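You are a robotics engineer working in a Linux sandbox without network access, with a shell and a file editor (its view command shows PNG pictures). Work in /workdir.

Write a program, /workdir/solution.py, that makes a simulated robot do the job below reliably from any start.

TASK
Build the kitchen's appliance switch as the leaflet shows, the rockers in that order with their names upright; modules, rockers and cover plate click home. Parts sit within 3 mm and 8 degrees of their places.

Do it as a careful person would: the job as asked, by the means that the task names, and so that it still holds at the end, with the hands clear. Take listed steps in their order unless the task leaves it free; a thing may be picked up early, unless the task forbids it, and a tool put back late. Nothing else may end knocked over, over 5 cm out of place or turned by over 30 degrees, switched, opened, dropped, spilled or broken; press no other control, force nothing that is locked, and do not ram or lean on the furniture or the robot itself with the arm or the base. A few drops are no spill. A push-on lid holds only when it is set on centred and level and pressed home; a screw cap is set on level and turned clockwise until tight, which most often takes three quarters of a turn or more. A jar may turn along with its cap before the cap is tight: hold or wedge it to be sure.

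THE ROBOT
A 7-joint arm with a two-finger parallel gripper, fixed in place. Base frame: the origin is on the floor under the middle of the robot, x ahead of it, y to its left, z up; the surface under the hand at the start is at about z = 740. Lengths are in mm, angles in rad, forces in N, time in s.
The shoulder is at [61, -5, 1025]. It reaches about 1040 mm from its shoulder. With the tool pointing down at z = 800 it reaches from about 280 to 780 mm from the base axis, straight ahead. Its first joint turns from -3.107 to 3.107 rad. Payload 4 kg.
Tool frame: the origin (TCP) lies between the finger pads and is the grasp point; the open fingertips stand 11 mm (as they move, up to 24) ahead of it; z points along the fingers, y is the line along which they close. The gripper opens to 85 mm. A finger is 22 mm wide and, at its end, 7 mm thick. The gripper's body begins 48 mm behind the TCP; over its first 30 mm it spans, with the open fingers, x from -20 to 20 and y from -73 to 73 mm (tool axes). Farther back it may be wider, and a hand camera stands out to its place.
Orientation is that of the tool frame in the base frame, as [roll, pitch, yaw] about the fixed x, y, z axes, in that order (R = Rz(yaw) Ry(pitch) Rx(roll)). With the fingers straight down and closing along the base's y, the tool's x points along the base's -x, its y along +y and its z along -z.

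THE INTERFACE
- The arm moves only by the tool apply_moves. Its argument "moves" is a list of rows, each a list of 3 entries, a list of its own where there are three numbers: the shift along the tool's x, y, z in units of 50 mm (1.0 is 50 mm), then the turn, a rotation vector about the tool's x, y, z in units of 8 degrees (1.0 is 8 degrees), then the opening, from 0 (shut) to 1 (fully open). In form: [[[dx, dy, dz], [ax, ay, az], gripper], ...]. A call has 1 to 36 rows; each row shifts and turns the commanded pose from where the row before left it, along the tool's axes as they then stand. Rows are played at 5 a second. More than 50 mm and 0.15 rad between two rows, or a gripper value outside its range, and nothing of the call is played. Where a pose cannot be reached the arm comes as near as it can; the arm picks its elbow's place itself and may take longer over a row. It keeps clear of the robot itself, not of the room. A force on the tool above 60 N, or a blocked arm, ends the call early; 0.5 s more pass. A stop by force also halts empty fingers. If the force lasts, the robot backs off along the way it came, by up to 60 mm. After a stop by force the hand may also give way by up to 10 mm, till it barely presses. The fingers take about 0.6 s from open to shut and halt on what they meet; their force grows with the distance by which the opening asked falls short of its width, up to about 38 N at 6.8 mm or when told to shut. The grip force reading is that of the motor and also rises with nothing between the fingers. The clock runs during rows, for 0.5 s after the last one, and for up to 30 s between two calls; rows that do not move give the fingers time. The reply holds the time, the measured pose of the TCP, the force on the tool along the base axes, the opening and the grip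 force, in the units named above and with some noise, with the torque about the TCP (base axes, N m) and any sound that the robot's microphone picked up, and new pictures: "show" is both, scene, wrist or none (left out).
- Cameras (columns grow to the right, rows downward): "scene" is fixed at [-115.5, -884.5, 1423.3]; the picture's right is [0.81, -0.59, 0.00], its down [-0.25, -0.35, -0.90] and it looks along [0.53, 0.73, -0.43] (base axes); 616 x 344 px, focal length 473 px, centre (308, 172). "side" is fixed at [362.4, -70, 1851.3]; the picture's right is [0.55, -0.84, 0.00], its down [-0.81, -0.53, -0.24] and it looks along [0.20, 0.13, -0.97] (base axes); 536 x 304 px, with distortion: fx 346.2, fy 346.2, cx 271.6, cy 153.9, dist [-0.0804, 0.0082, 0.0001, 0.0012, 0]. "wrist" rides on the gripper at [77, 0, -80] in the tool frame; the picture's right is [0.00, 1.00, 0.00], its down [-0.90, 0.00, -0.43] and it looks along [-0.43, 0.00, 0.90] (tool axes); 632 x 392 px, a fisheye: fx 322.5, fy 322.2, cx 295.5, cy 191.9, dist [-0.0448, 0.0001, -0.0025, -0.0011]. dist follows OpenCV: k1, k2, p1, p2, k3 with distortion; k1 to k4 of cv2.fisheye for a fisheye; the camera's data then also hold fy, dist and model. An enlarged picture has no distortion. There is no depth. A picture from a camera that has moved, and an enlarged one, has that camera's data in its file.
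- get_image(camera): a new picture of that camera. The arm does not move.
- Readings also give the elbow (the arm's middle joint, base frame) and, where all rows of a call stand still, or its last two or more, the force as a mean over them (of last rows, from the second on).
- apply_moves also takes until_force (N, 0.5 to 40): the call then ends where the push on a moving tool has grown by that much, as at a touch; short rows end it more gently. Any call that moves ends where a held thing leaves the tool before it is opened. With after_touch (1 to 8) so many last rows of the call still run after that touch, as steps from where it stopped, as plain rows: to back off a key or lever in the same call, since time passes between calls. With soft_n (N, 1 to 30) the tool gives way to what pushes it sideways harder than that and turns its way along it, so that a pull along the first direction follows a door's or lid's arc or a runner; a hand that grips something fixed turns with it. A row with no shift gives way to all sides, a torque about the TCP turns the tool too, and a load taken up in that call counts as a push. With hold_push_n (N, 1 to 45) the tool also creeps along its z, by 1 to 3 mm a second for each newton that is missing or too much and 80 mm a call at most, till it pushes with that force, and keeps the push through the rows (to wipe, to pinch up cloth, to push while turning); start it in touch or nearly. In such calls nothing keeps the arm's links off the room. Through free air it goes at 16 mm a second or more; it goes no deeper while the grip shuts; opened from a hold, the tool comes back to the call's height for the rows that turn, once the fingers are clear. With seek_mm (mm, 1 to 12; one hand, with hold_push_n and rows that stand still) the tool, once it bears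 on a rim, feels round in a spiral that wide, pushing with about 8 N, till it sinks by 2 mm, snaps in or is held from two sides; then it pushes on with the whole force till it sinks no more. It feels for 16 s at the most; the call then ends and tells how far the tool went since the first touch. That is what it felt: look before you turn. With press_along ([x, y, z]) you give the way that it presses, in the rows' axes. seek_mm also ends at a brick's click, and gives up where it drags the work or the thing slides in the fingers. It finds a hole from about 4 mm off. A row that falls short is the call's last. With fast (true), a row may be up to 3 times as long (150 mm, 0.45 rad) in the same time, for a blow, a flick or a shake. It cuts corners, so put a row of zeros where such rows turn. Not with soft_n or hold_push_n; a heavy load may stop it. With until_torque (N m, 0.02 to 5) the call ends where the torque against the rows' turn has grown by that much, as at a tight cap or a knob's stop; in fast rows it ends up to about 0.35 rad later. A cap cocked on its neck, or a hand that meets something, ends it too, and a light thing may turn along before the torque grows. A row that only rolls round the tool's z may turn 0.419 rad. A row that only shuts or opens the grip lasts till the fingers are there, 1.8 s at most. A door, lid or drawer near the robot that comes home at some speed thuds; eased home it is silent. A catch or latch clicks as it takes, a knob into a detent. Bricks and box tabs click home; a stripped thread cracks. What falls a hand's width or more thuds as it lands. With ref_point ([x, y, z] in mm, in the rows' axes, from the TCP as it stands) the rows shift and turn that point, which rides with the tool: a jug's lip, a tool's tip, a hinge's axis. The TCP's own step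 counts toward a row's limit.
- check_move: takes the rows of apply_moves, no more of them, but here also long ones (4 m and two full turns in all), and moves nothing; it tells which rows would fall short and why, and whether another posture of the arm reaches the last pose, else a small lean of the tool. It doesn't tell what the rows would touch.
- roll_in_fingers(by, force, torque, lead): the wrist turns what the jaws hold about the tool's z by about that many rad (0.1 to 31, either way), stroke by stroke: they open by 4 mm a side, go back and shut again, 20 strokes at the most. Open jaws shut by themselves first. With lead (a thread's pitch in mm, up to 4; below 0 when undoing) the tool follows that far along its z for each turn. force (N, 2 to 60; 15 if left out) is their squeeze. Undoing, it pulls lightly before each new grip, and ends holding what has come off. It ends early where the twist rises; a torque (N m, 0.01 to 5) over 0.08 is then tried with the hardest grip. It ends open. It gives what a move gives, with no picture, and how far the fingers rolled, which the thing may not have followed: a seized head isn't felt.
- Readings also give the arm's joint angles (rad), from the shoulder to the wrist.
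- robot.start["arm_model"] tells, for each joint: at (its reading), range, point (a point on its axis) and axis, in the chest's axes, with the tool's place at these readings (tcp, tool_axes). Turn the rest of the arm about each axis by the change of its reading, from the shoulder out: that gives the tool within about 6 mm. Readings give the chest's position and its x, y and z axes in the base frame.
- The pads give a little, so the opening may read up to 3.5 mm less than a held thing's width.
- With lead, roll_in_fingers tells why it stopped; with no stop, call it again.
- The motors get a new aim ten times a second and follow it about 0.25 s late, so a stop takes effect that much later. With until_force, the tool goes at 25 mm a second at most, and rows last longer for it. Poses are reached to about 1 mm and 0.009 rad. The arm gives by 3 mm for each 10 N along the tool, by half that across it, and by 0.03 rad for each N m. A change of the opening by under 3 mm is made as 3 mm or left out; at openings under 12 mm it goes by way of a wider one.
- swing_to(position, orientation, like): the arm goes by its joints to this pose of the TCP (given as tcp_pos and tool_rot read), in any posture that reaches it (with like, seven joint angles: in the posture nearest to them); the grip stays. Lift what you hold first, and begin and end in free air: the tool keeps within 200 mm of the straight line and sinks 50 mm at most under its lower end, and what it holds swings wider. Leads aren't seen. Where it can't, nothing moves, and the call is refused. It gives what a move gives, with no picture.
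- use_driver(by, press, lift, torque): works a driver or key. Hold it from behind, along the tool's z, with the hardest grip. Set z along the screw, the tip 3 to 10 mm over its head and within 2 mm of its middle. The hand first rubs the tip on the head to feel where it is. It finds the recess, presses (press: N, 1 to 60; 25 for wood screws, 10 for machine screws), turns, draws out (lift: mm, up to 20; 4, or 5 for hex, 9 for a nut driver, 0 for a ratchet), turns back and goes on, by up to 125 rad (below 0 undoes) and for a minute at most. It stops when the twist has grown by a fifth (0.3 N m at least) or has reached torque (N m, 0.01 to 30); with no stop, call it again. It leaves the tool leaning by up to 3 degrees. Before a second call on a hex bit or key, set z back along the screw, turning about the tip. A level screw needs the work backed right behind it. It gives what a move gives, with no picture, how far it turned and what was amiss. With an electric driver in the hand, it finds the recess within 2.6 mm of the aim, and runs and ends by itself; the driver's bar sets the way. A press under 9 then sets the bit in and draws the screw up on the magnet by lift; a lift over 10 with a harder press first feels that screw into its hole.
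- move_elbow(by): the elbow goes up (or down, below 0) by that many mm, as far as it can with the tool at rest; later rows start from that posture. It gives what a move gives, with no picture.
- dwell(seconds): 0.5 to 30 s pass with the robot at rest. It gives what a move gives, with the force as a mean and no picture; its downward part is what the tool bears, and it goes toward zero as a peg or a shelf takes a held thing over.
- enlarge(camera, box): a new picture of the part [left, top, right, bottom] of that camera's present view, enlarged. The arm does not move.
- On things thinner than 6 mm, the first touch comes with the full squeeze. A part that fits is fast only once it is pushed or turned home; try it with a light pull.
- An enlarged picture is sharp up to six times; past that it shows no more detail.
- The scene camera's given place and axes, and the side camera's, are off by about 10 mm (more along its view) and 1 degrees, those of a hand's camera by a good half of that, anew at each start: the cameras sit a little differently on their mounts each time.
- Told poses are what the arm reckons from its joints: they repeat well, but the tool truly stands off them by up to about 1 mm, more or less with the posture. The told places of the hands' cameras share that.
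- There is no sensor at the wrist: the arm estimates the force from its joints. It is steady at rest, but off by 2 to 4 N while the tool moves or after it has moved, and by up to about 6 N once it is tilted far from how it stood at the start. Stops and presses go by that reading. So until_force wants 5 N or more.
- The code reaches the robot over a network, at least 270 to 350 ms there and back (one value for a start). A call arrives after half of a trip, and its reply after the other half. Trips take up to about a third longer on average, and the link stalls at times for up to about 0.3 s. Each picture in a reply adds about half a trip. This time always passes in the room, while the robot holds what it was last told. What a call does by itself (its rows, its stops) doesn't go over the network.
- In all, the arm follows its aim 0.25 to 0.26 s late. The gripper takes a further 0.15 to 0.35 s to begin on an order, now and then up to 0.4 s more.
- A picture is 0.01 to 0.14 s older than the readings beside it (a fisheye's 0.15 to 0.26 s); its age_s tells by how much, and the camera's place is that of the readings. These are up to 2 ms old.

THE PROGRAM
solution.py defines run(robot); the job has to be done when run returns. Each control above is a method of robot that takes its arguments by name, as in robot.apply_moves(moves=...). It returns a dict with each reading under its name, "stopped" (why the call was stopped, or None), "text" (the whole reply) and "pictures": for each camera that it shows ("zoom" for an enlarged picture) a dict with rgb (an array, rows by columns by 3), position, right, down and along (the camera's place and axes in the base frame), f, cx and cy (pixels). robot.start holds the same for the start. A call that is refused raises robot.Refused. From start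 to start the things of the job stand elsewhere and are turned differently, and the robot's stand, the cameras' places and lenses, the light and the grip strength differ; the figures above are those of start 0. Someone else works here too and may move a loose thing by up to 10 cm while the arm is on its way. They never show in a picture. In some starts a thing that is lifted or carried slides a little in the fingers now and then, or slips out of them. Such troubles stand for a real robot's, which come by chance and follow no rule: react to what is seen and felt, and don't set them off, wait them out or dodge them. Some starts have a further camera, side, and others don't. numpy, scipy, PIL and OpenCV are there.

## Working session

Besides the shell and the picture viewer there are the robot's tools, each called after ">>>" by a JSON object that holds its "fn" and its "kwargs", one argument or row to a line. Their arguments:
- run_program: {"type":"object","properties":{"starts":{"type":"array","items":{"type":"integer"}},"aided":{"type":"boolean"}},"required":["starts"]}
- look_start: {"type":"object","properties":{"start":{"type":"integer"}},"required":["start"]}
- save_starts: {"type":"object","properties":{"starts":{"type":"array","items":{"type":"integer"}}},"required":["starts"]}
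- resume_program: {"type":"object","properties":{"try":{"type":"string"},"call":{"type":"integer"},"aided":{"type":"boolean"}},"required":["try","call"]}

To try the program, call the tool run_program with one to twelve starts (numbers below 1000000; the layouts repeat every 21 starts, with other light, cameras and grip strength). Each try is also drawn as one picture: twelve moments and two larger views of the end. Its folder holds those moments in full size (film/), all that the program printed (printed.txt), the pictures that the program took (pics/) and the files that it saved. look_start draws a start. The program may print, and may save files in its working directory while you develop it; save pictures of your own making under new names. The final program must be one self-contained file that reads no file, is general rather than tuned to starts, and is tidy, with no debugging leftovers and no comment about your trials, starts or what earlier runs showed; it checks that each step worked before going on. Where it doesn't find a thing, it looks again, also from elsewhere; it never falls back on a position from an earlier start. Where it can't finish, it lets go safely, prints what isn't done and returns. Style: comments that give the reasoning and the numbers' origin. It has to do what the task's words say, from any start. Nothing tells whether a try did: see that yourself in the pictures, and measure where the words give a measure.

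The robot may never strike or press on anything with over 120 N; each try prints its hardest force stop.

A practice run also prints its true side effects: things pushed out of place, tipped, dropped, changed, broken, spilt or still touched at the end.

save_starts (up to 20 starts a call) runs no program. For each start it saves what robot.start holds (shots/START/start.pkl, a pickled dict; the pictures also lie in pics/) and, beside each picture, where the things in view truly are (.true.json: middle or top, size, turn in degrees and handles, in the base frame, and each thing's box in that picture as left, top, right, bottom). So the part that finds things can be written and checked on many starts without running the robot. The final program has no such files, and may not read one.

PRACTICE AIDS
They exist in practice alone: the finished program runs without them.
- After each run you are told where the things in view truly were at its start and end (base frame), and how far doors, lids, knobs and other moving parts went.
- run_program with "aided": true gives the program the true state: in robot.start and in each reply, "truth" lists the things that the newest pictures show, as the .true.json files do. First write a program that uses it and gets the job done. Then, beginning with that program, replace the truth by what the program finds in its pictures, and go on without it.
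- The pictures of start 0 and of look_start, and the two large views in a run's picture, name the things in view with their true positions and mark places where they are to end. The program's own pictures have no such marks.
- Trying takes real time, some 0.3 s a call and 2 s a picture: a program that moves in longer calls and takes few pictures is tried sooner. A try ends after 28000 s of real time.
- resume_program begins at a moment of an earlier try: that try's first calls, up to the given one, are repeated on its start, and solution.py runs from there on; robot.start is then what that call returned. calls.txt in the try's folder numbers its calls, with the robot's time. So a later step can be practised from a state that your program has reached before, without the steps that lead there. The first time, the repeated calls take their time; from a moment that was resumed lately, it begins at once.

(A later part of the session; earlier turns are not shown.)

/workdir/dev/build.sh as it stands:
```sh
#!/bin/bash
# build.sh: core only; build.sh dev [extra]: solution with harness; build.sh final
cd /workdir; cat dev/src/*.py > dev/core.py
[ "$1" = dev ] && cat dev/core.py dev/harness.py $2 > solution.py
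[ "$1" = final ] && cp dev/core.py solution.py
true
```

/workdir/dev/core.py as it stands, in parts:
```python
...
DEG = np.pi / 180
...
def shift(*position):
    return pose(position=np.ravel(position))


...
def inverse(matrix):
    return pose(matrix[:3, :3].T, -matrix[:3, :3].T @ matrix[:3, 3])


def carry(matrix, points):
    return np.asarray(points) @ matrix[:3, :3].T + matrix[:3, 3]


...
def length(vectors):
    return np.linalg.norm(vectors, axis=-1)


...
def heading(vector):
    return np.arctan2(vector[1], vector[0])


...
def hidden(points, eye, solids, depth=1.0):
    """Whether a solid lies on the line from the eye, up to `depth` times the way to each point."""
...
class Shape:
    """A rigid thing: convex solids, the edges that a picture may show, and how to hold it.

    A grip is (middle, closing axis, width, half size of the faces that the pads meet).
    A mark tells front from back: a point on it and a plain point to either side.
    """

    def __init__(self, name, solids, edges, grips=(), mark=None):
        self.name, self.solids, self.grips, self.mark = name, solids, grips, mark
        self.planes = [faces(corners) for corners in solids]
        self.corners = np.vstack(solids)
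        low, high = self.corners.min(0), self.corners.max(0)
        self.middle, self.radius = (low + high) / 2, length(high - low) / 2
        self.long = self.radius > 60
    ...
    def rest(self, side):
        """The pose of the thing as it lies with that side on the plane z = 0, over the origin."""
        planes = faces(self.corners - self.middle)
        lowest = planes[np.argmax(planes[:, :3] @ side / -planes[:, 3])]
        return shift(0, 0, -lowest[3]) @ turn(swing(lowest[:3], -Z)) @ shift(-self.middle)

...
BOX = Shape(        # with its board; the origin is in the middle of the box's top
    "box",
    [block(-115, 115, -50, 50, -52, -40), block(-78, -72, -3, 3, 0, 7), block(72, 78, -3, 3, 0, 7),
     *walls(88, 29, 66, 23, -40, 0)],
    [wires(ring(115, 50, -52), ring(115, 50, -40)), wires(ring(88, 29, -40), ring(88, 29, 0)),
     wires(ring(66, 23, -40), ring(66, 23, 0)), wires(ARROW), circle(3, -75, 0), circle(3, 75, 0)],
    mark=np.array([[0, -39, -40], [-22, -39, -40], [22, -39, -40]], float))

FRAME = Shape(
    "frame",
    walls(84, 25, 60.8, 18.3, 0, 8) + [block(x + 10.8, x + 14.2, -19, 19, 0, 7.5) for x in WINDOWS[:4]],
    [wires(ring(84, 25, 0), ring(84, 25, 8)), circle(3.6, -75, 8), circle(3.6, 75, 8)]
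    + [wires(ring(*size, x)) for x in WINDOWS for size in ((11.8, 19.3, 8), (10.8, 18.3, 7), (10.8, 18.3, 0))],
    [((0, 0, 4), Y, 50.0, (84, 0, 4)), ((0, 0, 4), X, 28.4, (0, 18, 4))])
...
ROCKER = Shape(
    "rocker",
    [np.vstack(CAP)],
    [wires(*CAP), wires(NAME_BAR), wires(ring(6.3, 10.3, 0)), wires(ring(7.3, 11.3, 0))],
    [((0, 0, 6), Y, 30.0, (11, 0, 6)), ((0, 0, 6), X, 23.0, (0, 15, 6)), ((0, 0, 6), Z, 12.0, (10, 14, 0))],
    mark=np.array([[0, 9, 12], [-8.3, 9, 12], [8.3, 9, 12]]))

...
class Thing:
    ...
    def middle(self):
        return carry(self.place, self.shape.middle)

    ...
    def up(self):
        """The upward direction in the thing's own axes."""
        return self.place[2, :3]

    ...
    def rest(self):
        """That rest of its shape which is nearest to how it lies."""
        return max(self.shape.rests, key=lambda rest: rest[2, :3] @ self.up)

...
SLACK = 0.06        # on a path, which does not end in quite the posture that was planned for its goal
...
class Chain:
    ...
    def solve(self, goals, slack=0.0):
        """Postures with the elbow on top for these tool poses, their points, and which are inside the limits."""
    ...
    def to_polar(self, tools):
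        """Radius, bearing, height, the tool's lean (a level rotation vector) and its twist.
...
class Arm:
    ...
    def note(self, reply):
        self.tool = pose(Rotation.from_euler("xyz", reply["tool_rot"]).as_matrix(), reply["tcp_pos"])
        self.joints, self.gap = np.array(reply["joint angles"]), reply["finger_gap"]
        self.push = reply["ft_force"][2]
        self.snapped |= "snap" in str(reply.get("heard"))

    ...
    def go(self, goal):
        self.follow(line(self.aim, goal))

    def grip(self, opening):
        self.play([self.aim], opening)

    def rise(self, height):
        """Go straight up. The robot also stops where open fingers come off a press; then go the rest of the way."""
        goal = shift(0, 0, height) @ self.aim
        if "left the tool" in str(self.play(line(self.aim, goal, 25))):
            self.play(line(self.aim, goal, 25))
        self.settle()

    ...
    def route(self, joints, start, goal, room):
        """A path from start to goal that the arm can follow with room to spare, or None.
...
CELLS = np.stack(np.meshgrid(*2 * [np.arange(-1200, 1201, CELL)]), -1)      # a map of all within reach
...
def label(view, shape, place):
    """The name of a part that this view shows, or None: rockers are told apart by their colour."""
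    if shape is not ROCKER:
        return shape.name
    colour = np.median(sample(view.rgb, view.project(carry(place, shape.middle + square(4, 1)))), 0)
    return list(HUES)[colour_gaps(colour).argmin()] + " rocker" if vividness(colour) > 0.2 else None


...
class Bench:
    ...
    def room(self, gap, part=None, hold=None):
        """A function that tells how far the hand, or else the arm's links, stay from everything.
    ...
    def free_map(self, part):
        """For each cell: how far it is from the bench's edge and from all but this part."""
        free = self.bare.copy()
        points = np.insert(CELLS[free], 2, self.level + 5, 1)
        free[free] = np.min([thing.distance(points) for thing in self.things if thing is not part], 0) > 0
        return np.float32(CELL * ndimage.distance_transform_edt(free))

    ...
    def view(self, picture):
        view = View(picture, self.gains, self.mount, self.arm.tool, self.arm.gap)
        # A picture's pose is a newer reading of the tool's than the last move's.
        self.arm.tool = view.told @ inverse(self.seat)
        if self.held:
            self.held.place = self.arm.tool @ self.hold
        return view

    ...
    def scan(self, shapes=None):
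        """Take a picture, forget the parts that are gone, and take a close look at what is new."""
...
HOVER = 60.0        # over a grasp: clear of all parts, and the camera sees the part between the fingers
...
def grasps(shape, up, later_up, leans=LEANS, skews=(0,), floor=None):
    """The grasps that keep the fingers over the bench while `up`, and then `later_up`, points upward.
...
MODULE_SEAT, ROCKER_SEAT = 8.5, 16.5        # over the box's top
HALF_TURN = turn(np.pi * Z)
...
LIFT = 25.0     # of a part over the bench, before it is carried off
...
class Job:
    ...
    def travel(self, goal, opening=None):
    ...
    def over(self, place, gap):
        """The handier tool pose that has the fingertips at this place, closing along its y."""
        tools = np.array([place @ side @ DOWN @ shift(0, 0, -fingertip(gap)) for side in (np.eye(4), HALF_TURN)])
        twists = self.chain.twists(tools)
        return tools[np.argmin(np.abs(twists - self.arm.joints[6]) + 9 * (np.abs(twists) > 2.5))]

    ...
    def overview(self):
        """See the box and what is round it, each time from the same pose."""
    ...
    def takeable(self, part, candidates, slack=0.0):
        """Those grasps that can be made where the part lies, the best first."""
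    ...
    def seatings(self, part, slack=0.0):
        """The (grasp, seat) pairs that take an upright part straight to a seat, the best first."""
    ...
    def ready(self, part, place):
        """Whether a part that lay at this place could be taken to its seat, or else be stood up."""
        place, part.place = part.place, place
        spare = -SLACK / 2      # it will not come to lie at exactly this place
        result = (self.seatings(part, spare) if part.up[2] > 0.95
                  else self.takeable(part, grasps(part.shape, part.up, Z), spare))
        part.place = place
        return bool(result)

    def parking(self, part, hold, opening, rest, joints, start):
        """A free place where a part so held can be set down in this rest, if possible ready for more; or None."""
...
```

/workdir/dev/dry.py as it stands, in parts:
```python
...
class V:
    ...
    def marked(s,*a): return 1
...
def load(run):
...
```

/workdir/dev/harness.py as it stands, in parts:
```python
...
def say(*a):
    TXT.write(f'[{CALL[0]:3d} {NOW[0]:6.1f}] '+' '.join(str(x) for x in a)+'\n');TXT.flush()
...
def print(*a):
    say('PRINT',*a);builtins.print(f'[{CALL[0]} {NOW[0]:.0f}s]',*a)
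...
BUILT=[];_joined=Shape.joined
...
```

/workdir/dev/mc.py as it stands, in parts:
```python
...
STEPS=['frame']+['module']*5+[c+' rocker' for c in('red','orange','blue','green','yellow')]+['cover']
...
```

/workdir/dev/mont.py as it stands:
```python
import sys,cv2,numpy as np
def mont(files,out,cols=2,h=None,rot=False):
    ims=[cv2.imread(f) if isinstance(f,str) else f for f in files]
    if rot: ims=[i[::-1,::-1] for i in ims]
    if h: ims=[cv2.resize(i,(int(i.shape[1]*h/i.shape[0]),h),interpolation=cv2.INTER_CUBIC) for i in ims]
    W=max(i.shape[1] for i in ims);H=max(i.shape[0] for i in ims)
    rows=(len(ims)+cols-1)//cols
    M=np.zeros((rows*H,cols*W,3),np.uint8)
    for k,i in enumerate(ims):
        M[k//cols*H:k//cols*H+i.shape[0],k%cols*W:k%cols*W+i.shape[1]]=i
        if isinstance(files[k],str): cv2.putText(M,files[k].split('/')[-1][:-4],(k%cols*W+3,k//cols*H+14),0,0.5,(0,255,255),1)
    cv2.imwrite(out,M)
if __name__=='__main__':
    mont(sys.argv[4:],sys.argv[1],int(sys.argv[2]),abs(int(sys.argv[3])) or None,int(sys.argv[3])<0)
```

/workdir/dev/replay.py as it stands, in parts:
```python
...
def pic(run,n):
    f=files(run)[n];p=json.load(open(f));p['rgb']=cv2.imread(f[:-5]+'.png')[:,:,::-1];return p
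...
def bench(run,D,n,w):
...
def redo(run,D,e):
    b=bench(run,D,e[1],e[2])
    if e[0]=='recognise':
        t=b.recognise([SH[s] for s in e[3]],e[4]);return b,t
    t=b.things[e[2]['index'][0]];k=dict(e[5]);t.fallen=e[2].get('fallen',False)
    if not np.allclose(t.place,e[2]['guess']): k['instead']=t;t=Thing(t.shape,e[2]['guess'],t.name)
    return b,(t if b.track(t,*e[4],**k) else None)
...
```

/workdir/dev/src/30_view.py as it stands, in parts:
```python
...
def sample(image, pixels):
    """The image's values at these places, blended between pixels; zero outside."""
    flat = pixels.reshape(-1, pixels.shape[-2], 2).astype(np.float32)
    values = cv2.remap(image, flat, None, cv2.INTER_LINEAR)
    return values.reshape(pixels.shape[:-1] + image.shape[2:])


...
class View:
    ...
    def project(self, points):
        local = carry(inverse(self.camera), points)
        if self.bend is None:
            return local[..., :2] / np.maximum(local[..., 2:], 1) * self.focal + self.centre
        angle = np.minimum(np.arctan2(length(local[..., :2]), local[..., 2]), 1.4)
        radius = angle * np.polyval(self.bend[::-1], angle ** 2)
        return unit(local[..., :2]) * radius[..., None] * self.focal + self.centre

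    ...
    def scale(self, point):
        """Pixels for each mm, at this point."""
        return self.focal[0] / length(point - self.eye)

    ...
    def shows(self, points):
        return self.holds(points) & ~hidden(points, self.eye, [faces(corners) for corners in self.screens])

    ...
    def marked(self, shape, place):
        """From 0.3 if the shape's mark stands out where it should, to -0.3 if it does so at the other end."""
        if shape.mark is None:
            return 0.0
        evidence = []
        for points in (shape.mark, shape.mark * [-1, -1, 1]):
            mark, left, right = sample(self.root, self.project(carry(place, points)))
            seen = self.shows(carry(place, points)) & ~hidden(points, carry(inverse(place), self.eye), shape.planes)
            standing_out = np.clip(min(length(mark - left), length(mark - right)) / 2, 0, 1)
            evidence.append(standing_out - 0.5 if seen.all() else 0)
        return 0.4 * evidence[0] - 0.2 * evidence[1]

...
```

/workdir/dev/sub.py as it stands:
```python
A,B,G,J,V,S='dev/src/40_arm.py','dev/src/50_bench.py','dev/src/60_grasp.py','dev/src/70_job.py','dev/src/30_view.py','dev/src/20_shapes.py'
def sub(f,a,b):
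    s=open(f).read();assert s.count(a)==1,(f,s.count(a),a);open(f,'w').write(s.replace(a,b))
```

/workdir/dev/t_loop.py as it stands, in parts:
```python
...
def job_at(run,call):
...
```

```bash
cd /workdir; cat > dev/t_254.py <<'E'
import sys;sys.path.insert(0,'dev')
from t_loop import *
for call in (437,453,468,484,502):
    j=job_at('034_start254',call-1 if 0 else call);b=j.bench;arm=j.arm
    j.seats={'blue rocker':[shift(0,0,ROCKER_SEAT)]}
    D=pickle.load(open('runs/034_start254/log.pkl','rb'))
    rep=[e[4] for e in D['log'] if e[0]=='call' and e[1]<={437:433,453:450,468:465,484:480,502:498}[call] and 'joint angles' in e[4]][-1]
    arm.note(rep);arm.aim=arm.tool
    part=[t for t in b.things if t.name=='blue rocker'][0];print(call,part.place[:3,3].round(),part.up.round(2),'z axis',part.place[:3,2].round(2),arm.joints)
    for g in j.takeable(part,grasps(part.shape,part.rest[2,:3],Z))[:6]:
        tool=part.place@g.tool;q=j.chain.solve(tool[None])[0][0]
        rt=arm.route(arm.joints,arm.aim,shift(0,0,HOVER)@tool,b.room(g.opening))
        lifted=shift(0,0,LIFT)@tool;jt=j.chain.solve(lifted[None])[0][0]
        pk=j.parking(part,inverse(g.tool),g.opening,part.shape.rests[0],jt,lifted)
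        print('  ',round(g.cost,2),g.width,g.opening,j.chain.to_polar(tool[None])[0].round(2),q.round(2),bool(rt),pk is not None and (pk[:3,3].round(),j.ready(part,pk)))
print([(t.name,t.middle.round()) for t in b.things])
E
OMP_NUM_THREADS=1 python dev/t_254.py
```

```text
437 [ 598. -240.  753.] [ 0.  0. -1.] z axis [-0.  0. -1.] [-0.653  0.869  0.086  1.384 -0.702  1.019  1.983]
453 [ 598. -234.  752.] [ 1.  0. -0.] z axis [ 0.18 -0.98 -0.  ] [ 0.182  0.864  0.304  1.681  0.935  0.696 -2.143]
   1.37 30.0 44 [ 5.9911e+02 -4.4000e-01  7.6808e+02  3.7000e-01  2.6000e-01  2.1900e+00] [-0.63  1.23 -0.07  0.73 -0.26  1.51  2.4 ] True False
   1.67 30.0 37 [ 5.9911e+02 -4.4000e-01  7.6808e+02  3.7000e-01  2.6000e-01  2.1900e+00] [-0.63  1.23 -0.07  0.73 -0.26  1.51  2.4 ] True False
468 [ 601. -234.  752.] [1. 0. 0.] z axis [-0.17 -0.99  0.  ] [-0.531  0.876 -0.229  1.241  0.209  1.042 -1.463]
   1.37 30.0 44 [ 5.9502e+02 -4.4000e-01  7.6792e+02  4.4000e-01  1.2000e-01  1.8400e+00] [-0.69  1.12 -0.1   1.01 -0.33  1.25  2.18] True False
   1.67 30.0 37 [ 5.9502e+02 -4.4000e-01  7.6792e+02  4.4000e-01  1.2000e-01  1.8400e+00] [-0.69  1.12 -0.1   1.01 -0.33  1.25  2.18] True False
484 [ 603. -235.  752.] [1. 0. 0.] z axis [-0.5  -0.87  0.  ] [-0.49   0.876 -0.138  1.239  0.122  1.035 -1.752]
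   1.1 30.0 44 [ 5.8923e+02 -4.5000e-01  7.6661e+02  7.8000e-01 -6.0000e-02  1.5000e+00] [-0.91  1.16 -0.2   1.17 -0.62  1.16  2.21] True (array([ 600., -240.,  739.]), True)
   1.17 30.0 44 [ 5.8918e+02 -4.5000e-01  7.6574e+02  8.7000e-01 -6.0000e-02  1.5000e+00] [-0.94  1.21 -0.21  1.13 -0.66  1.22  2.25] True (array([ 600., -240.,  739.]), True)
   1.26 30.0 44 [ 5.8938e+02 -4.5000e-01  7.6778e+02  6.1000e-01 -4.0000e-02  1.4900e+00] [-0.83  1.07 -0.17  1.23 -0.52  1.05  2.09] True False
   1.26 30.0 44 [ 5.8938e+02 -4.5000e-01  7.6778e+02  6.1000e-01 -4.0000e-02 -1.6500e+00] [-0.83  1.07 -0.17  1.23 -0.52  1.05 -1.05] True (array([ 600., -240.,  739.]), True)
   1.37 30.0 44 [ 5.8956e+02 -4.4000e-01  7.6817e+02  4.5000e-01 -3.0000e-02  1.4900e+00] [-0.74  1.01 -0.13  1.27 -0.4   0.97  1.96] True False
   1.37 30.0 44 [ 5.8956e+02 -4.4000e-01  7.6817e+02  4.5000e-01 -3.0000e-02 -1.6500e+00] [-0.74  1.01 -0.13  1.27 -0.4   0.97 -1.18] True False
502 [ 600. -239.  753.] [1.   0.   0.01] z axis [-0.5  -0.87  0.01] [-0.744  0.852 -0.096  1.173 -0.44   1.237  1.904]
   1.1 30.0 44 [ 5.8835e+02 -4.6000e-01  7.6767e+02  7.8000e-01 -4.0000e-02  1.5100e+00] [-0.91  1.16 -0.2   1.16 -0.61  1.17  2.2 ] True (array([ 600., -240.,  739.]), True)
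   1.17 30.0 44 [ 5.8831e+02 -4.6000e-01  7.6680e+02  8.7000e-01 -5.0000e-02  1.5100e+00] [-0.95  1.21 -0.21  1.12 -0.66  1.23  2.25] True (array([ 600., -240.,  739.]), True)
   1.26 30.0 44 [ 5.8848e+02 -4.6000e-01  7.6883e+02  6.0000e-01 -4.0000e-02  1.5000e+00] [-0.84  1.07 -0.17  1.22 -0.51  1.06  2.09] True False
   1.26 30.0 44 [ 5.8848e+02 -4.6000e-01  7.6883e+02  6.0000e-01 -4.0000e-02 -1.6400e+00] [-0.84  1.07 -0.17  1.22 -0.51  1.06 -1.05] True (array([ 600., -240.,  739.]), True)
   1.37 30.0 44 [ 5.8864e+02 -4.5000e-01  7.6921e+02  4.5000e-01 -3.0000e-02  1.5000e+00] [-0.75  1.01 -0.13  1.26 -0.4   0.98  1.96] True False
   1.37 30.0 44 [ 5.8864e+02 -4.5000e-01  7.6921e+02  4.5000e-01 -3.0000e-02 -1.6400e+00] [-0.75  1.01 -0.13  1.26 -0.4   0.98 -1.18] True False
[('box', array([ 544., -446.,  781.])), ('leaflet', array([ 309., -293.,  871.])), ('cover', array([ 752., -450.,  750.])), ('yellow rocker', array([ 645., -334.,  746.])), ('green rocker', array([696., -31., 746.])), ('blue rocker', array([ 597., -244.,  753.]))]
```

```bash
cd /workdir; cat > dev/t_mark.py <<'E'
import sys;sys.path.insert(0,'dev')
from replay import *
rows=[]
for run in sorted(glob.glob('runs/0[23][0-9]_*')):
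    if run<'runs/025': continue
    try: D=pickle.load(open(run+'/log.pkl','rb'))
    except Exception: continue
    for e in D['log']:
        if e[0]=='recognise' and e[5] and e[5][0]=='rocker': place,kind=e[5][2],'rec'
        elif e[0]=='track' and e[3]=='rocker' and e[6] is not None: place,kind=e[6],('held' if e[2]['held'] is not None else 'track')
        else: continue
        if place[2,2]<.95: continue
        w=dict(e[2]);w['built']=[];w['things']=[];w['held']=None
        try: b=bench(run,D,e[1],w);v=b.view(pic(run,e[1]))
        except Exception as x: continue
        out=[]
        for s in (1,-1):
            on=np.array([[x,9*s,12] for x in np.linspace(-4,4,9)]);off=np.array([[-8.3,9*s,12],[8.3,9*s,12]])
            a=sample(v.root,v.project(carry(place,on)));o=sample(v.root,v.project(carry(place,off)))
            d=length(a[:,None]-o[None]).min(1)
            out+= [d[4],d.min(),v.shows(carry(place,np.vstack([on,off]))).all()]
        rows.append((run[5:],e[1],kind,label(v,ROCKER,place),v.scale(place[:3,3]),*out))
pickle.dump(rows,open('dev/marks.pkl','wb'))
E
OMP_NUM_THREADS=1 timeout 570 python dev/t_mark.py; python - <<'E'
import pickle,numpy as np
R=pickle.load(open('/workdir/dev/marks.pkl','rb'))
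for kind in('rec','track','held'):
  for c in('red','orange','blue','green','yellow'):
    A=np.array([r[4:] for r in R if r[2]==kind and r[3]==c+' rocker' and r[7] and r[10]],float)
    if len(A): print(kind,c,len(A),'scale',np.percentile(A[:,0],[0,50]).round(1),'old bar',np.percentile(A[:,1],[0,2,50]).round(1),'old other',np.percentile(A[:,4],[50,98,100]).round(1),'| new bar',np.percentile(A[:,2],[0,2,50]).round(1),'other',np.percentile(A[:,5],[50,98,100]).round(1))
for r in R:
    if r[7] and r[10] and (r[6]<1.5 or r[9]>1): print(r[:4],np.round(r[4:],1))
E
```

```text
rec red 76 scale [0.9 3.4] old bar [2.  6.7 9.1] old other [ 1.   1.7 11.3] | new bar [0.1 5.7 8.9] other [ 0.2  1.  11.2]
rec orange 75 scale [0.9 2.7] old bar [5.9 6.1 8.2] old other [0.2 0.9 1.3] | new bar [5.3 5.9 8.1] other [0.1 0.3 0.4]
rec blue 79 scale [1.  2.7] old bar [6.9 7.1 9. ] old other [0.1 0.4 0.6] | new bar [5.6 6.6 8.8] other [0.  0.2 0.2]
rec green 76 scale [0.9 2.8] old bar [6.8 7.3 9.6] old other [0.1 0.4 0.4] | new bar [6.7 7.3 9.6] other [0.  0.1 0.1]
rec yellow 74 scale [0.5 3.4] old bar [3.4 4.  6.6] old other [0.2 0.6 1.4] | new bar [2.8 3.2 6.6] other [0.  0.2 0.3]
track red 69 scale [ 8.2 10. ] old bar [3.5 6.1 7.7] old other [1.2 3.9 8.5] | new bar [0.5 4.9 7.4] other [0.3 1.  7.8]
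track orange 83 scale [ 8.1 10. ] old bar [3.8 4.4 6.6] old other [0.5 2.3 2.9] | new bar [3.2 3.8 6.1] other [0.2 1.  1.3]
track blue 101 scale [7.1 9.9] old bar [0.2 4.5 7.5] old other [0.4 2.3 8.8] | new bar [0.1 3.7 7.2] other [0.2 1.2 8.1]
track green 69 scale [ 8.7 10. ] old bar [5.2 5.7 8.1] old other [0.4 1.4 1.5] | new bar [3.9 4.9 7.7] other [0.1 0.6 0.6]
track yellow 90 scale [7.6 9.9] old bar [3.5 3.9 6.1] old other [0.6 1.7 1.9] | new bar [3.1 3.7 5.7] other [0.2 0.8 0.9]
held red 65 scale [9.2 9.7] old bar [0.1 0.7 3.3] old other [1.3 8.1 8.7] | new bar [0.1 0.3 3. ] other [0.4 7.5 8.1]
held orange 75 scale [9.1 9.7] old bar [0.5 1.1 3.6] old other [0.6 3.2 8.5] | new bar [0.2 0.9 3.4] other [0.3 1.4 8.3]
held blue 86 scale [9.1 9.7] old bar [0.3 1.1 4.6] old other [0.6 4.7 6.9] | new bar [0.1 1.  4.1] other [0.3 2.8 6.3]
held green 53 scale [9.1 9.7] old bar [0.8 1.3 4.4] old other [0.6 2.1 9.9] | new bar [0.3 1.  4.2] other [0.2 0.8 9.6]
held yellow 82 scale [9.  9.7] old bar [0.4 1.1 3.5] old other [0.7 3.3 5.9] | new bar [0.1 0.9 3.2] other [0.4 2.8 5.6]
('025_start200', 443, 'track', 'blue rocker') [9.6 7.2 6.1 1.  1.8 1.  1. ]
('025_start200', 451, 'held', 'blue rocker') [9.6 2.6 2.4 1.  1.4 1.  1. ]
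('025_start201', 379, 'held', 'blue rocker') [9.7 7.9 7.8 1.  3.8 1.1 1. ]
('025_start204', 368, 'held', 'red rocker') [9.6 5.4 5.3 1.  3.2 1.6 1. ]
('025_start205', 330, 'held', 'red rocker') [9.3 3.8 3.7 1.  2.  1.3 1. ]
('025_start206', 339, 'held', 'red rocker') [9.8 1.5 1.5 1.  1.7 0.2 1. ]
('025_start207', 349, 'held', 'red rocker') [11.4 11.3 11.1  1.   1.5  1.   1. ]
('025_start209', 382, 'held', 'red rocker') [9.5 5.4 5.2 1.  3.4 1.4 1. ]
('025_start210', 431, 'held', None) [9.8 1.3 1.  1.  1.2 1.  1. ]
('025_start211', 370, 'held', 'red rocker') [9.5 5.9 5.8 1.  2.1 1.  1. ]
('026_start214', 431, 'held', 'blue rocker') [10.1  5.6  5.3  1.   2.5  1.2  1. ]
('026_start214', 445, 'held', 'blue rocker') [9.5 1.5 1.4 1.  0.9 0.4 1. ]
('026_start215', 314, 'held', 'red rocker') [9.7 1.5 1.4 1.  0.4 0.3 1. ]
('026_start215', 363, 'held', 'blue rocker') [9.6 1.4 1.4 1.  1.  0.6 1. ]
('026_start215', 387, 'held', None) [9.7 1.2 1.2 1.  0.8 0.7 1. ]
('026_start216', 460, 'held', 'yellow rocker') [9.7 3.4 3.2 1.  1.3 1.  1. ]
('026_start217', 452, 'held', 'orange rocker') [9.7 2.5 2.4 1.  2.8 1.  1. ]
('026_start217', 542, 'held', 'yellow rocker') [9.4 3.  3.  1.  1.4 1.2 1. ]
('026_start218', 343, 'held', 'red rocker') [9.4 0.5 0.5 1.  0.7 0.7 1. ]
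('026_start218', 367, 'held', 'orange rocker') [9.4 0.5 0.4 1.  0.2 0.1 1. ]
('026_start218', 438, 'held', 'yellow rocker') [9.3 1.8 1.3 1.  0.4 0.1 1. ]
('029_start17', 488, 'held', 'red rocker') [10.4  2.4  0.8  1.   8.2  8.1  1. ]
('029_start17', 494, 'rec', 'red rocker') [8.8 7.6 7.6 1.  1.2 1.  1. ]
('029_start17', 522, 'track', 'orange rocker') [9.8 6.1 5.4 1.  2.1 1.  1. ]
('029_start17', 534, 'track', 'orange rocker') [10.   6.5  6.   1.   2.9  1.3  1. ]
('029_start17', 602, 'held', 'orange rocker') [10.2  0.6  0.2  1.   8.5  8.3  1. ]
('029_start17', 896, 'held', 'yellow rocker') [10.7  6.8  6.5  1.   1.7  1.3  1. ]
('029_start19', 398, 'held', 'red rocker') [9.8 1.5 1.4 1.  7.3 7.1 1. ]
('029_start19', 413, 'held', 'red rocker') [9.7 1.3 1.  1.  0.3 0.3 1. ]
('029_start19', 453, 'held', 'orange rocker') [9.7 1.6 1.5 1.  1.6 0.8 1. ]
('029_start19', 531, 'held', 'blue rocker') [9.7 1.6 1.3 1.  0.7 0.7 1. ]
('029_start19', 627, 'held', 'green rocker') [10.2  0.8  0.3  1.   9.9  9.6  1. ]
('029_start19', 701, 'held', 'yellow rocker') [10.2  0.7  0.6  1.   5.9  5.6  1. ]
('029_start5', 364, 'held', 'red rocker') [9.7 2.8 0.2 1.  7.6 6.6 1. ]
('029_start5', 380, 'held', 'red rocker') [9.5 4.  3.8 1.  2.6 1.4 1. ]
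('029_start5', 525, 'held', 'blue rocker') [9.7 0.3 0.2 1.  6.9 6.3 1. ]
('029_start5', 640, 'held', 'yellow rocker') [10.2  0.4  0.1  1.   5.5  4.9  1. ]
('030_start222', 337, 'held', 'red rocker') [9.2 4.6 4.5 1.  2.9 1.2 1. ]
('030_start222', 388, 'held', 'blue rocker') [9.2 5.7 4.9 1.  2.8 1.1 1. ]
('030_start222', 452, 'held', 'yellow rocker') [9.  1.5 1.4 1.  0.8 0.7 1. ]
('030_start225', 364, 'held', 'orange rocker') [9.7 4.5 4.4 1.  1.7 1.1 1. ]
('030_start231', 466, 'held', 'yellow rocker') [9.9 2.7 2.7 1.  1.5 1.5 1. ]
('033_start240', 392, 'held', 'red rocker') [10.5  0.1  0.1  1.   7.1  5.   1. ]
('033_start240', 521, 'track', 'blue rocker') [8.  0.2 0.1 1.  8.8 8.1 1. ]
('033_start240', 524, 'track', 'blue rocker') [10.   0.6  0.1  1.   7.   6.8  1. ]
('033_start241', 432, 'held', 'red rocker') [9.9 1.  1.  1.  8.7 7.6 1. ]
('033_start242', 598, 'held', 'blue rocker') [9.7 0.3 0.1 1.  6.9 6.1 1. ]
('033_start243', 533, 'held', 'green rocker') [9.5 1.4 1.2 1.  0.3 0.1 1. ]
('034_start244', 466, 'held', 'yellow rocker') [9.2 1.3 1.  1.  0.7 0.5 1. ]
('034_start247', 331, 'held', 'red rocker') [9.7 6.2 5.9 1.  3.6 1.6 1. ]
('034_start249', 364, 'held', 'red rocker') [10.   4.6  4.1  1.   1.2  1.   1. ]
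('034_start249', 372, 'track', 'red rocker') [10.  10.1 10.   1.   3.5  1.1  1. ]
('034_start249', 378, 'held', 'red rocker') [9.9 3.  3.  1.  1.7 1.  1. ]
('034_start249', 402, 'held', 'orange rocker') [9.8 3.7 3.6 1.  3.3 1.4 1. ]
('034_start249', 404, 'held', 'orange rocker') [10.   4.2  3.8  1.   3.1  1.5  1. ]
('034_start249', 519, 'track', 'blue rocker') [9.9 7.7 7.5 1.  2.3 1.2 1. ]
('034_start251', 375, 'held', 'red rocker') [9.5 4.6 4.4 1.  1.7 1.3 1. ]
('034_start251', 489, 'held', 'yellow rocker') [9.4 1.7 1.4 1.  0.5 0.2 1. ]
('034_start252', 507, 'held', 'yellow rocker') [9.6 1.5 1.4 1.  0.5 0.4 1. ]
('034_start253', 40, 'rec', 'red rocker') [ 1.1  2.   0.1  1.  11.3 11.2  1. ]
('034_start253', 368, 'track', 'red rocker') [10.1  3.5  0.5  1.   8.5  7.8  1. ]
('034_start253', 374, 'held', 'red rocker') [9.7 3.1 2.1 1.  2.6 2.4 1. ]
('034_start253', 422, 'held', 'blue rocker') [9.9 6.3 5.1 1.  1.6 1.3 1. ]
('034_start254', 551, 'held', 'green rocker') [9.7 1.3 1.  1.  0.8 0.2 1. ]
('034_start255', 464, 'held', 'green rocker') [9.8 1.8 1.3 1.  0.7 0.3 1. ]
```

```bash
cd /workdir; python - <<'E'
import sys; sys.path.insert(0,'dev')
from sub import *
sub(S,'''    A mark tells front from back: a point on it and a plain point to either side.
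''','''    A mark tells front from back: (its middle, how far to either side of that the surface is plain).
''')
sub(S,'''    mark=np.array([[0, -39, -40], [-22, -39, -40], [22, -39, -40]], float))''','''    mark=((0, -38, -40), 22))''')
sub(S,'''    mark=np.array([[0, 9, 12], [-8.3, 9, 12], [8.3, 9, 12]]))''','''    mark=((0, 9, 12), 8.3))''')
sub(V,'''        evidence = []
        for points in (shape.mark, shape.mark * [-1, -1, 1]):
            mark, left, right = sample(self.root, self.project(carry(place, points)))
            seen = self.shows(carry(place, points)) & ~hidden(points, carry(inverse(place), self.eye), shape.planes)
            standing_out = np.clip(min(length(mark - left), length(mark - right)) / 2, 0, 1)
            evidence.append(standing_out - 0.5 if seen.all() else 0)
''','''        # A mark stands out all along a line of 8 mm, by 3 or more; lettering has gaps, which leave about 1.
        (middle, aside), evidence = shape.mark, []
        row = middle + np.outer([-aside, aside, *range(-4, 5)], X)
        for points in (row, row * [-1, -1, 1]):
            looks = sample(self.root, self.project(carry(place, points)))
            seen = self.shows(carry(place, points)) & ~hidden(points, carry(inverse(place), self.eye), shape.planes)
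            evidence.append(min(length(looks[2:, None] - looks[:2]).min() / 4, 1) - 0.5 if seen.all() else 0)
''')
sub(J,'''        result = (self.seatings(part, spare) if part.up[2] > 0.95
                  else self.takeable(part, grasps(part.shape, part.up, Z), spare))
''','''        # A quarter turn is easiest with the hand leaning by half of it before, and by the other half after.
        result = (self.seatings(part, spare) if part.up[2] > 0.95
                  else self.takeable(part, grasps(part.shape, part.up, Z, DEG * np.array([45, -45])), spare))
''')
E
dev/build.sh; cat > dev/t_mark2.py <<'E'
import sys;sys.path.insert(0,'dev')
from replay import *
rows=[]
for run in sorted(glob.glob('runs/0[23][0-9]_*')):
    if run<'runs/020': continue
    try: D=pickle.load(open(run+'/log.pkl','rb'))
    except Exception: continue
    for e in D['log']:
        if e[0]=='recognise' and e[5] and e[5][0]=='box': place,kind=e[5][2],'rec'
        else: continue
        w=dict(e[2]);w['built']=[];w['things']=[];w['held']=None
        try: b=bench(run,D,e[1],w);v=b.view(pic(run,e[1]))
        except Exception as x: continue
        rows.append((round(v.marked(BOX,place),2),round(v.marked(BOX,place@HALF_TURN),2),run[5:]))
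print(len(rows),sorted(rows)[:12],sorted(rows,key=lambda r:r[0]-r[1])[:5])
run='runs/034_start253';D=pickle.load(open(run+'/log.pkl','rb'))
for e in D['log']:
    if e[0]=='recognise' and e[1]==40: b,t=redo(run,D,e);print(t.name,heading(t.place[:,0])/DEG)
    if e[0]=='track' and e[1]==368: b,t=redo(run,D,e);print(b.last.marked(ROCKER,t.place))
E
OMP_NUM_THREADS=1 python dev/t_mark2.py; cat dev/mc.py dev/dry.py
```

```text
88 [(np.float32(0.08), np.float32(-0.17), '023_start170'), (np.float32(0.09), np.float32(-0.18), '034_start254'), (np.float32(0.1), np.float32(-0.2), '023_start191'), (np.float32(0.1), np.float32(-0.2), '030_start223'), (np.float32(0.1), np.float32(-0.2), '031_start233'), (np.float32(0.1), np.float32(-0.2), '032_start233'), (np.float32(0.1), np.float32(-0.19), '026_start212'), (np.float32(0.15), np.float32(-0.07), '023_start159'), (np.float32(0.2), np.float32(-0.24), '034_start246'), (0.2, -0.1, '022_start116'), (0.2, -0.1, '022_start130'), (np.float32(0.23), np.float32(-0.26), '025_start204')] [(np.float32(0.15), np.float32(-0.07), '023_start159'), (np.float32(0.08), np.float32(-0.17), '023_start170'), (np.float32(0.09), np.float32(-0.18), '034_start254'), (np.float32(0.1), np.float32(-0.19), '026_start212'), (0.2, -0.1, '022_start116')]
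red rocker -9.322413161020778
-0.25376555
"""Monte-Carlo of the planner: one part slips somewhere on its way. mc.py from to"""
import pickle,sys,time;sys.path.insert(0,'dev')
import core
from dry import *
import os;LONG=os.environ.get("LONG")
W=pickle.load(open('dev/worlds.pkl','rb'))
STEPS=['frame']+['module']*5+[c+' rocker' for c in('red','orange','blue','green','yellow')]+['cover']
def case(seed):
    rng=np.random.default_rng(seed);n=sorted(W)[rng.integers(len(W))];st,th,bare=W[n];k=rng.integers(12);k=[0,11][k%2] if LONG else k
    r=Fake(dict(st));j=Job(r);b=j.bench;b.things=[Thing(SH[s],p.copy(),name) for s,name,p in th];b.doubt=1;b.bare=bare;j.box=b.named('box')[0];j.anchor=j.box.place
    b.scan=lambda *a:None;b.track=lambda t,*a,**k:V(t);j.locate_box=lambda:None;core.label=lambda v,*a:v.t.name;j.survey=lambda *a:None;b.zoom=lambda *a:1;b.find_fallen=lambda *a:None
    seat=lambda i:np.eye(4) if i in(0,11) else shift(WINDOWS[(i-1)%5],0,MODULE_SEAT if i<6 else ROCKER_SEAT)
    pick=lambda name:min(b.named(name),key=lambda t:length(t.middle-j.box.middle))
    for i in range(k):
        t=pick(STEPS[i]);b.forget(t);j.box.shape=j.box.shape.joined(t.shape,seat(i))
    name=STEPS[k];part=pick(name);sh=part.shape;o=part.middle
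    j.seats={s:[seat(i)]+[seat(i)@HALF_TURN]*('rocker' not in s) for i,s in list(enumerate(STEPS))+[(1,'other'),(k,name)]}
    for other in b.named(name):
        if other is not part: other.name='other'
    while True:
        p=o+rng.uniform(0,.9)*(j.box.middle-o)+rng.normal(0,35,3)
        rest=sh.rests[1] if LONG else sh.rests[0] if rng.random()<{MODULE:0,ROCKER:.4}.get(sh,1.1) else sh.rests[rng.integers(len(sh.rests) if sh in(MODULE,ROCKER) else 2)]
        part.place=b.resting(rest,p,rng.uniform(0,7))
        if min(t.distance(carry(part.place,sh.points)).min() for t in b.things if t is not part)>1: break
    gap=min((t.distance(carry(part.place,sh.points)).min(),t.name) for t in b.things if t is not part)
    txt=f'{seed} L{n} {name} up{part.up.round().astype(int).tolist()} r{length(part.middle[:2]-j.chain.hub[:2]):.0f} {gap[1]}:{gap[0]:.0f}'
    take,let_go=j.take,j.let_go;ev=[]
    def t2(p,g): ev.append(p.name[:3]);r.width=g.width;take(p,g)
    def l2(h): r.width=None;let_go(h)
    j.take,j.let_go=t2,l2
    def pr(*a):
        ev.append('!'+a[0][14:])
        if len([e for e in ev if e[0]=='!'])>2 or 'be reached' in a[0]: raise KeyboardInterrupt
    core.print=pr
    return j,part,txt,ev
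if __name__=='__main__':
  for seed in ([int(a) for a in sys.argv[2:]] if sys.argv[1]=='=' else range(int(sys.argv[1]),int(sys.argv[2]))):
    j,part,txt,ev=case(seed);t=time.time()
    try: j.mount(part.name,part.shape);res='ok'
    except (Trouble,KeyboardInterrupt) as e: res='FAIL'
    print(res,txt,f'cpu{time.time()-t:.0f}',*ev,flush=True)
"""Kinematic dry run of the job on a known world."""
import pickle,sys,time;sys.path.insert(0,'dev')
import core
from core import *
from replay import SH
class Fake:
    def __init__(s,start):
        s.start=start;s.ch=Chain(start);s.q=np.array(start['joint angles']);s.T=s.ch.forward(s.q[None])[0][0];s.gap=85;s.t=0;s.width=None;s.elbows=0;s.worst=0
        start['tcp_pos']=s.T[:3,3].tolist();start['tool_rot']=Rotation.from_matrix(s.T[:3,:3]).as_euler('xyz').tolist()
    def reply(s,**k):
        T=s.ch.forward(s.q[None])[0][0]
        return dict({'tcp_pos':T[:3,3],'tool_rot':Rotation.from_matrix(T[:3,:3]).as_euler('xyz'),'joint angles':s.q,'finger_gap':s.gap,'ft_force':[0,0,0],'stopped':None},**k)
    def apply_moves(s,moves,**k):
        assert 0<len(moves)<=36
        for d,a,g in moves:
            assert length(np.array(d))<=1 and length(np.array(a))*8*DEG<=.15,(d,a)
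            for i in range(2):
                s.q=s.ch.approach(s.q[None],(s.T@nudge(np.r_[np.array(d)*50,np.array(a)*8*DEG]*(i+1)/2))[None],4)[0][0]
            s.T=s.T@nudge(np.r_[np.array(d)*50,np.array(a)*8*DEG]);s.gap=max(g*85,s.width or 0)
        s.t+=.2*len(moves)+.85
        return s.reply(heard='snap' if 'hold_push_n' in k else '')
    def move_elbow(s,by):
        s.elbows+=1;s.t+=2.5;s.q=s.ch.solve(s.T[None])[0][0];return s.reply()
    Refused=KeyError
    def swing_to(s,position,orientation,like): s.q=np.array(like);s.T=s.ch.forward(s.q[None])[0][0];s.elbows+=100;return s.reply()
class V:
    def __init__(s,t): s.t=t
    def marked(s,*a): return 1
def dry(start,things,verbose=False):
    r=Fake(start);j=Job(r);b=j.bench;b.things=things;b.doubt=1;j.box=b.named('box')[0];ev=[]
    c=carry(inverse(j.box.place),np.insert(CELLS,2,740,-1));b.bare=(np.abs(c[...,0])<600)&(c[...,1]<390)&(c[...,1]>-330)
    b.scan=lambda *a:None;b.track=lambda t,*a,**k:V(t);j.anchor=j.box.place;j.locate_box=lambda:None;j.check=lambda o:[];core.label=lambda v,*a:v.t.name
    j.find_box_and_leaflet=j.calibrate=lambda:j.look_at(j.box.middle,400);j.read_leaflet=lambda:list(HUES);j.survey=lambda *a:None;b.zoom=lambda *a:1
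    take,let_go=j.take,j.let_go
    def t2(part,g):
        lean=np.degrees(np.arccos(np.clip(-(part.place@g.tool)[2,2],-1,1)));sk=abs(np.degrees(g.skew))
        if lean>2 or abs(g.tool[1,1])<.9: ev.append(f"{part.name[:3]}@{length(part.middle[:2]-j.chain.hub[:2]):.0f}:{lean:.0f}"+(f"s{sk:.0f}" if sk>1 else '')+('xyz'[np.abs(g.tool[:3,1]).argmax()] if abs(g.tool[1,1])<.9 else ''))
        r.width=g.width;take(part,g)
    def l2(h): r.width=None;let_go(h)
    j.take,j.let_go=t2,l2
    core.print=lambda *a:ev.append('!'+' '.join(a))
    t=time.time()
    try: j.build(['frame','modules','rockers','cover']);res='ok'
    except Trouble as e: res='FAIL '+str(e)
    ev=[e for i,e in enumerate(ev) if i==0 or e!=ev[i-1]]
    return f'{res} sim {r.t:.0f} cpu {time.time()-t:.0f} elbow {r.elbows} '+' '.join(ev)
def load(run):
    from replay import pic_start
    D=pickle.load(open(run+'/log.pkl','rb'));st=dict(D['start'],pictures=dict(wrist=pic_start(run)))
    th=[]
    for sh,name,place,loose in D['world']['things']:
        if sh=='frame' and place[2,2]<0: place=place@shift(0,0,8)@turn(np.pi*X)
        th.append(Thing(SH[sh],place,name))
    n=int(run.split('start')[1])%21
    for sh,name,x,y,yaw in {4:[('cover','cover',440,58,18)],7:[('cover','cover',424,-77,-117)],10:[('rocker','yellow rocker',370,-168,141)]}.get(n,[]):
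        if not any(t.name==name for t in th): th.append(Thing(SH[sh],shift(x,y,740)@turn(yaw*DEG*Z),name))
    for t in th: t.place=shift(0,0,740-D['world']['level'])@t.place
    return st,th
RUNS=['007_start0','007_start1']+[f'009_start{i}' for i in range(2,12)]
if __name__=='__main__':
    for a in sys.argv[1:] or RUNS: print(a[9:],dry(*load('runs/'+a)),flush=True)
```

```bash
cd /workdir; python - <<'E'
import sys; sys.path.insert(0,'dev')
from sub import *
sub('dev/mc.py',"b.find_fallen=lambda *a:None","j.search=lambda *a:None;j.overview=lambda:1;j.work=FRAME;j.inspect=lambda *a:None")
sub('dev/mc.py',"    name=STEPS[k];","    if k==0: pass\n    name=STEPS[k];")
sub('dev/mc.py',"if __name__=='__main__':","""if os.environ.get('OLD'):
    def ready(self,part,place):
        place,part.place=part.place,place
        r=self.seatings(part,-SLACK/2) if part.up[2]>.95 else self.takeable(part,grasps(part.shape,part.up,Z),-SLACK/2)
        part.place=place;return bool(r)
    Job.ready=ready
if __name__=='__main__':""")
E
export OMP_NUM_THREADS=1; (timeout 560 python dev/mc.py 0 150 > dev/mc_new.txt 2>&1 &  OLD=1 timeout 560 python dev/mc.py 0 150 > dev/mc_old.txt 2>&1; wait); for f in dev/mc_old.txt dev/mc_new.txt; do wc -l $f; grep -c FAIL $f; awk '{n+=NF-8} END{print n}' $f; done; grep -h FAIL dev/mc_new.txt | cut -c1-160; tail -3 dev/mc_new.txt
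```

```text
150 dev/mc_old.txt
30
1219
150 dev/mc_new.txt
30
1199
FAIL 0 L17 orange rocker up[1, 0, 0] r704 cover:113 cpu2 ora ora !no orange rocker can be found. !no orange rocker can be found. !no orange rocker can be found.
FAIL 6 L8 red rocker up[1, 0, 0] r447 leaflet:68 cpu1 red !no red rocker can be found. !no red rocker can be found. !no red rocker can be found.
FAIL 16 L10 red rocker up[1, 0, 0] r619 box:35 cpu2 red red !no red rocker can be found. !no red rocker can be found. !no red rocker can be found.
FAIL 21 L6 green rocker up[-1, 0, 0] r659 box:4 cpu4 gre gre !no green rocker can be found. !no green rocker can be found. !no green rocker can be found.
FAIL 27 L0 blue rocker up[0, -1, 0] r697 cover:54 cpu3 blu blu !no blue rocker can be found. !no blue rocker can be found. !no blue rocker can be found.
FAIL 39 L20 red rocker up[0, 1, 0] r582 cover:19 cpu2 red red !no red rocker can be found. !no red rocker can be found. !no red rocker can be found.
FAIL 42 L1 green rocker up[0, -1, 0] r603 leaflet:20 cpu3 gre gre !no green rocker can be found. !no green rocker can be found. !no green rocker can be found.
FAIL 45 L19 red rocker up[0, -1, 0] r606 box:2 cpu3 red red !no red rocker can be found. !no red rocker can be found. !no red rocker can be found.
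FAIL 47 L1 blue rocker up[0, 1, 0] r697 box:25 cpu3 blu blu !no blue rocker can be found. !no blue rocker can be found. !no blue rocker can be found.
FAIL 55 L20 green rocker up[0, -1, 0] r609 box:8 cpu2 gre !no green rocker can be found. !no green rocker can be found. !no green rocker can be found.
FAIL 62 L8 orange rocker up[1, 0, 0] r538 box:13 cpu3 ora !no orange rocker can be found. !no orange rocker can be found. !no orange rocker can be found.
FAIL 69 L1 red rocker up[1, 0, 0] r629 box:52 cpu5 red red !no red rocker can be found. !no red rocker can be found. !no red rocker can be found.
FAIL 74 L3 yellow rocker up[1, 0, 0] r524 box:7 cpu2 yel yel !no yellow rocker can be found. !no yellow rocker can be found. !no yellow rocker can be found.
FAIL 77 L1 green rocker up[0, 1, 0] r526 leaflet:18 cpu14 gre gre gre !no green rocker can be found. !no green rocker can be found. !no green rocker can be foun
FAIL 84 L13 blue rocker up[0, 1, 0] r548 box:20 cpu2 blu blu !no blue rocker can be found. !no blue rocker can be found. !no blue rocker can be found.
FAIL 86 L20 orange rocker up[0, 1, 0] r485 box:4 cpu3 ora ora !no orange rocker can be found. !no orange rocker can be found. !no orange rocker can be found.
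FAIL 89 L17 red rocker up[0, 0, -1] r625 box:12 cpu7 red red red !no red rocker can be found. !no red rocker can be found. !no red rocker can be found.
FAIL 92 L8 orange rocker up[0, -1, 0] r577 box:43 cpu2 ora ora !no orange rocker can be found. !no orange rocker can be found. !no orange rocker can be found.
FAIL 99 L20 red rocker up[1, 0, 0] r572 orange rocker:27 cpu4 red red !no red rocker can be found. !no red rocker can be found. !no red rocker can be found.
FAIL 100 L15 yellow rocker up[0, -1, 0] r620 box:2 cpu3 yel yel !no yellow rocker can be found. !no yellow rocker can be found. !no yellow rocker can be found.
FAIL 104 L14 yellow rocker up[1, 0, 0] r466 cover:20 cpu2 yel !no yellow rocker can be found. !no yellow rocker can be found. !no yellow rocker can be found.
FAIL 109 L11 red rocker up[0, 1, 0] r669 box:16 cpu3 red red !no red rocker can be found. !no red rocker can be found. !no red rocker can be found.
FAIL 120 L6 yellow rocker up[0, 0, -1] r673 box:20 cpu3 yel yel !no yellow rocker can be found. !no yellow rocker can be found. !no yellow rocker can be found.
FAIL 121 L5 orange rocker up[0, 0, -1] r631 box:44 cpu2 ora ora !no orange rocker can be found. !no orange rocker can be found. !no orange rocker can be found.
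FAIL 123 L0 blue rocker up[-1, 0, 0] r736 cover:110 cpu1 blu !no blue rocker can be found. !no blue rocker can be found. !no blue rocker can be found.
FAIL 125 L9 yellow rocker up[-1, 0, 0] r621 box:9 cpu4 yel yel !no yellow rocker can be found. !no yellow rocker can be found. !no yellow rocker can be found.
FAIL 137 L9 yellow rocker up[0, 0, -1] r635 box:10 cpu7 yel yel yel !no yellow rocker can be found. !no yellow rocker can be found. !no yellow rocker can be fou
FAIL 138 L12 red rocker up[0, 0, -1] r516 box:11 cpu6 red red red !no red rocker can be found. !no red rocker can be found. !no red rocker can be found.
FAIL 140 L12 blue rocker up[-1, 0, 0] r667 box:11 cpu3 blu blu !no blue rocker can be found. !no blue rocker can be found. !no blue rocker can be found.
FAIL 141 L7 blue rocker up[0, -1, 0] r572 box:100 cpu2 blu blu !no blue rocker can be found. !no blue rocker can be found. !no blue rocker can be found.
ok 147 L1 cover up[0, 0, 1] r765 box:50 cpu1 cov cov
ok 148 L1 orange rocker up[0, 0, 1] r696 box:23 cpu0 ora
ok 149 L6 frame up[0, 0, 1] r481 box:14 cpu0 fra
```

```bash
cd /workdir; python - <<'E'
import sys; sys.path.insert(0,'dev')
from sub import *
sub('dev/mc.py',"    take,let_go=j.take,j.let_go;ev=[]","    everything=list(b.things)\n    def scan(*a): b.things[:]=b.things+[t for t in everything if t not in b.things]\n    b.scan=scan\n    take,let_go=j.take,j.let_go;ev=[]")
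E
export OMP_NUM_THREADS=1; (timeout 570 python dev/mc.py 0 250 > dev/mc_new.txt 2>&1 &  OLD=1 timeout 570 python dev/mc.py 0 250 > dev/mc_old.txt 2>&1; wait); for f in dev/mc_old.txt dev/mc_new.txt; do wc -l $f; grep -c FAIL $f; head -200 $f| sed 's/.*cpu[0-9]*//' | wc -w; done; grep -h FAIL dev/mc_new.txt dev/mc_old.txt| cut -c1-160;  sed 's/.*cpu[0-9]*//' dev/mc_new.txt | awk '{print NF}' | sort -n | uniq -c
```

```text
250 dev/mc_old.txt
0
439
250 dev/mc_new.txt
0
408
     95 1
     59 2
     87 3
      9 4
```

```bash
cd /workdir; cat runs/034_*/dev.txt runs/033_*/dev.txt | grep ' locate ' | awk '{a=$(NF-2);b=$(NF-1); if(a!=b) print a/b, a, b}' | sort -n | head -8; cat > dev/x_lift.py <<'E'

# dev: before a chosen step, lift the frame with all on it off the box and set it down nearby
LIFTED=[];_mount=Job.mount
def mount(self,name,shape,count=1):
    rng=np.random.default_rng(int(abs(self.robot.start['joint angles'][0]*1e4+self.anchor[0,3]*100)))
    key=rng.choice([2,3,4,5,6,8])
    if len(BUILT)==key and not LIFTED and name!='frame':
        LIFTED.append(1)
        self.earlier[name]=self.earlier.get(name) or self.overview()
        arm,b=self.arm,self.bench
        tool=self.over(self.anchor@shift(0,0,1.5),50)
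        self.travel(shift(0,0,60)@tool,66);arm.go(tool);arm.grip(0);arm.rise(60)
        free=b.free_map(None);c=CELLS[(free>100)&(length(CELLS)<700)&(length(CELLS)>400)]
        if not len(c): c=CELLS[(free>70)&(length(CELLS)<720)&(length(CELLS)>400)]
        p=c[np.argmin(length(c-self.anchor[:2,3]))]
        goal=shift(*(p-self.anchor[:2,3]),0)@arm.aim
        arm.go(goal);arm.go(shift(0,0,-60-52+24)@goal);arm.grip(66);arm.rise(90)
        say('DROP work at',p,'after',key)
    if LIFTED and len(BUILT)>key+2 and name!='frame': raise KeyboardInterrupt
    n=[0];rec=self.recover
    def r():
        n[0]+=1
        if n[0]>4: raise KeyboardInterrupt from None
        rec()
    self.recover=r
    try: return _mount(self,name,shape,count)
    finally: self.recover=rec
Job.mount=mount
E
dev/build.sh dev dev/x_lift.py
```

```text
0.971014 0.67 0.69
1.01429 0.71 0.7
1.01538 0.66 0.65
1.02817 0.73 0.71
1.02817 0.73 0.71
1.0411 0.76 0.73
1.04545 0.69 0.66
1.05479 0.77 0.73
```

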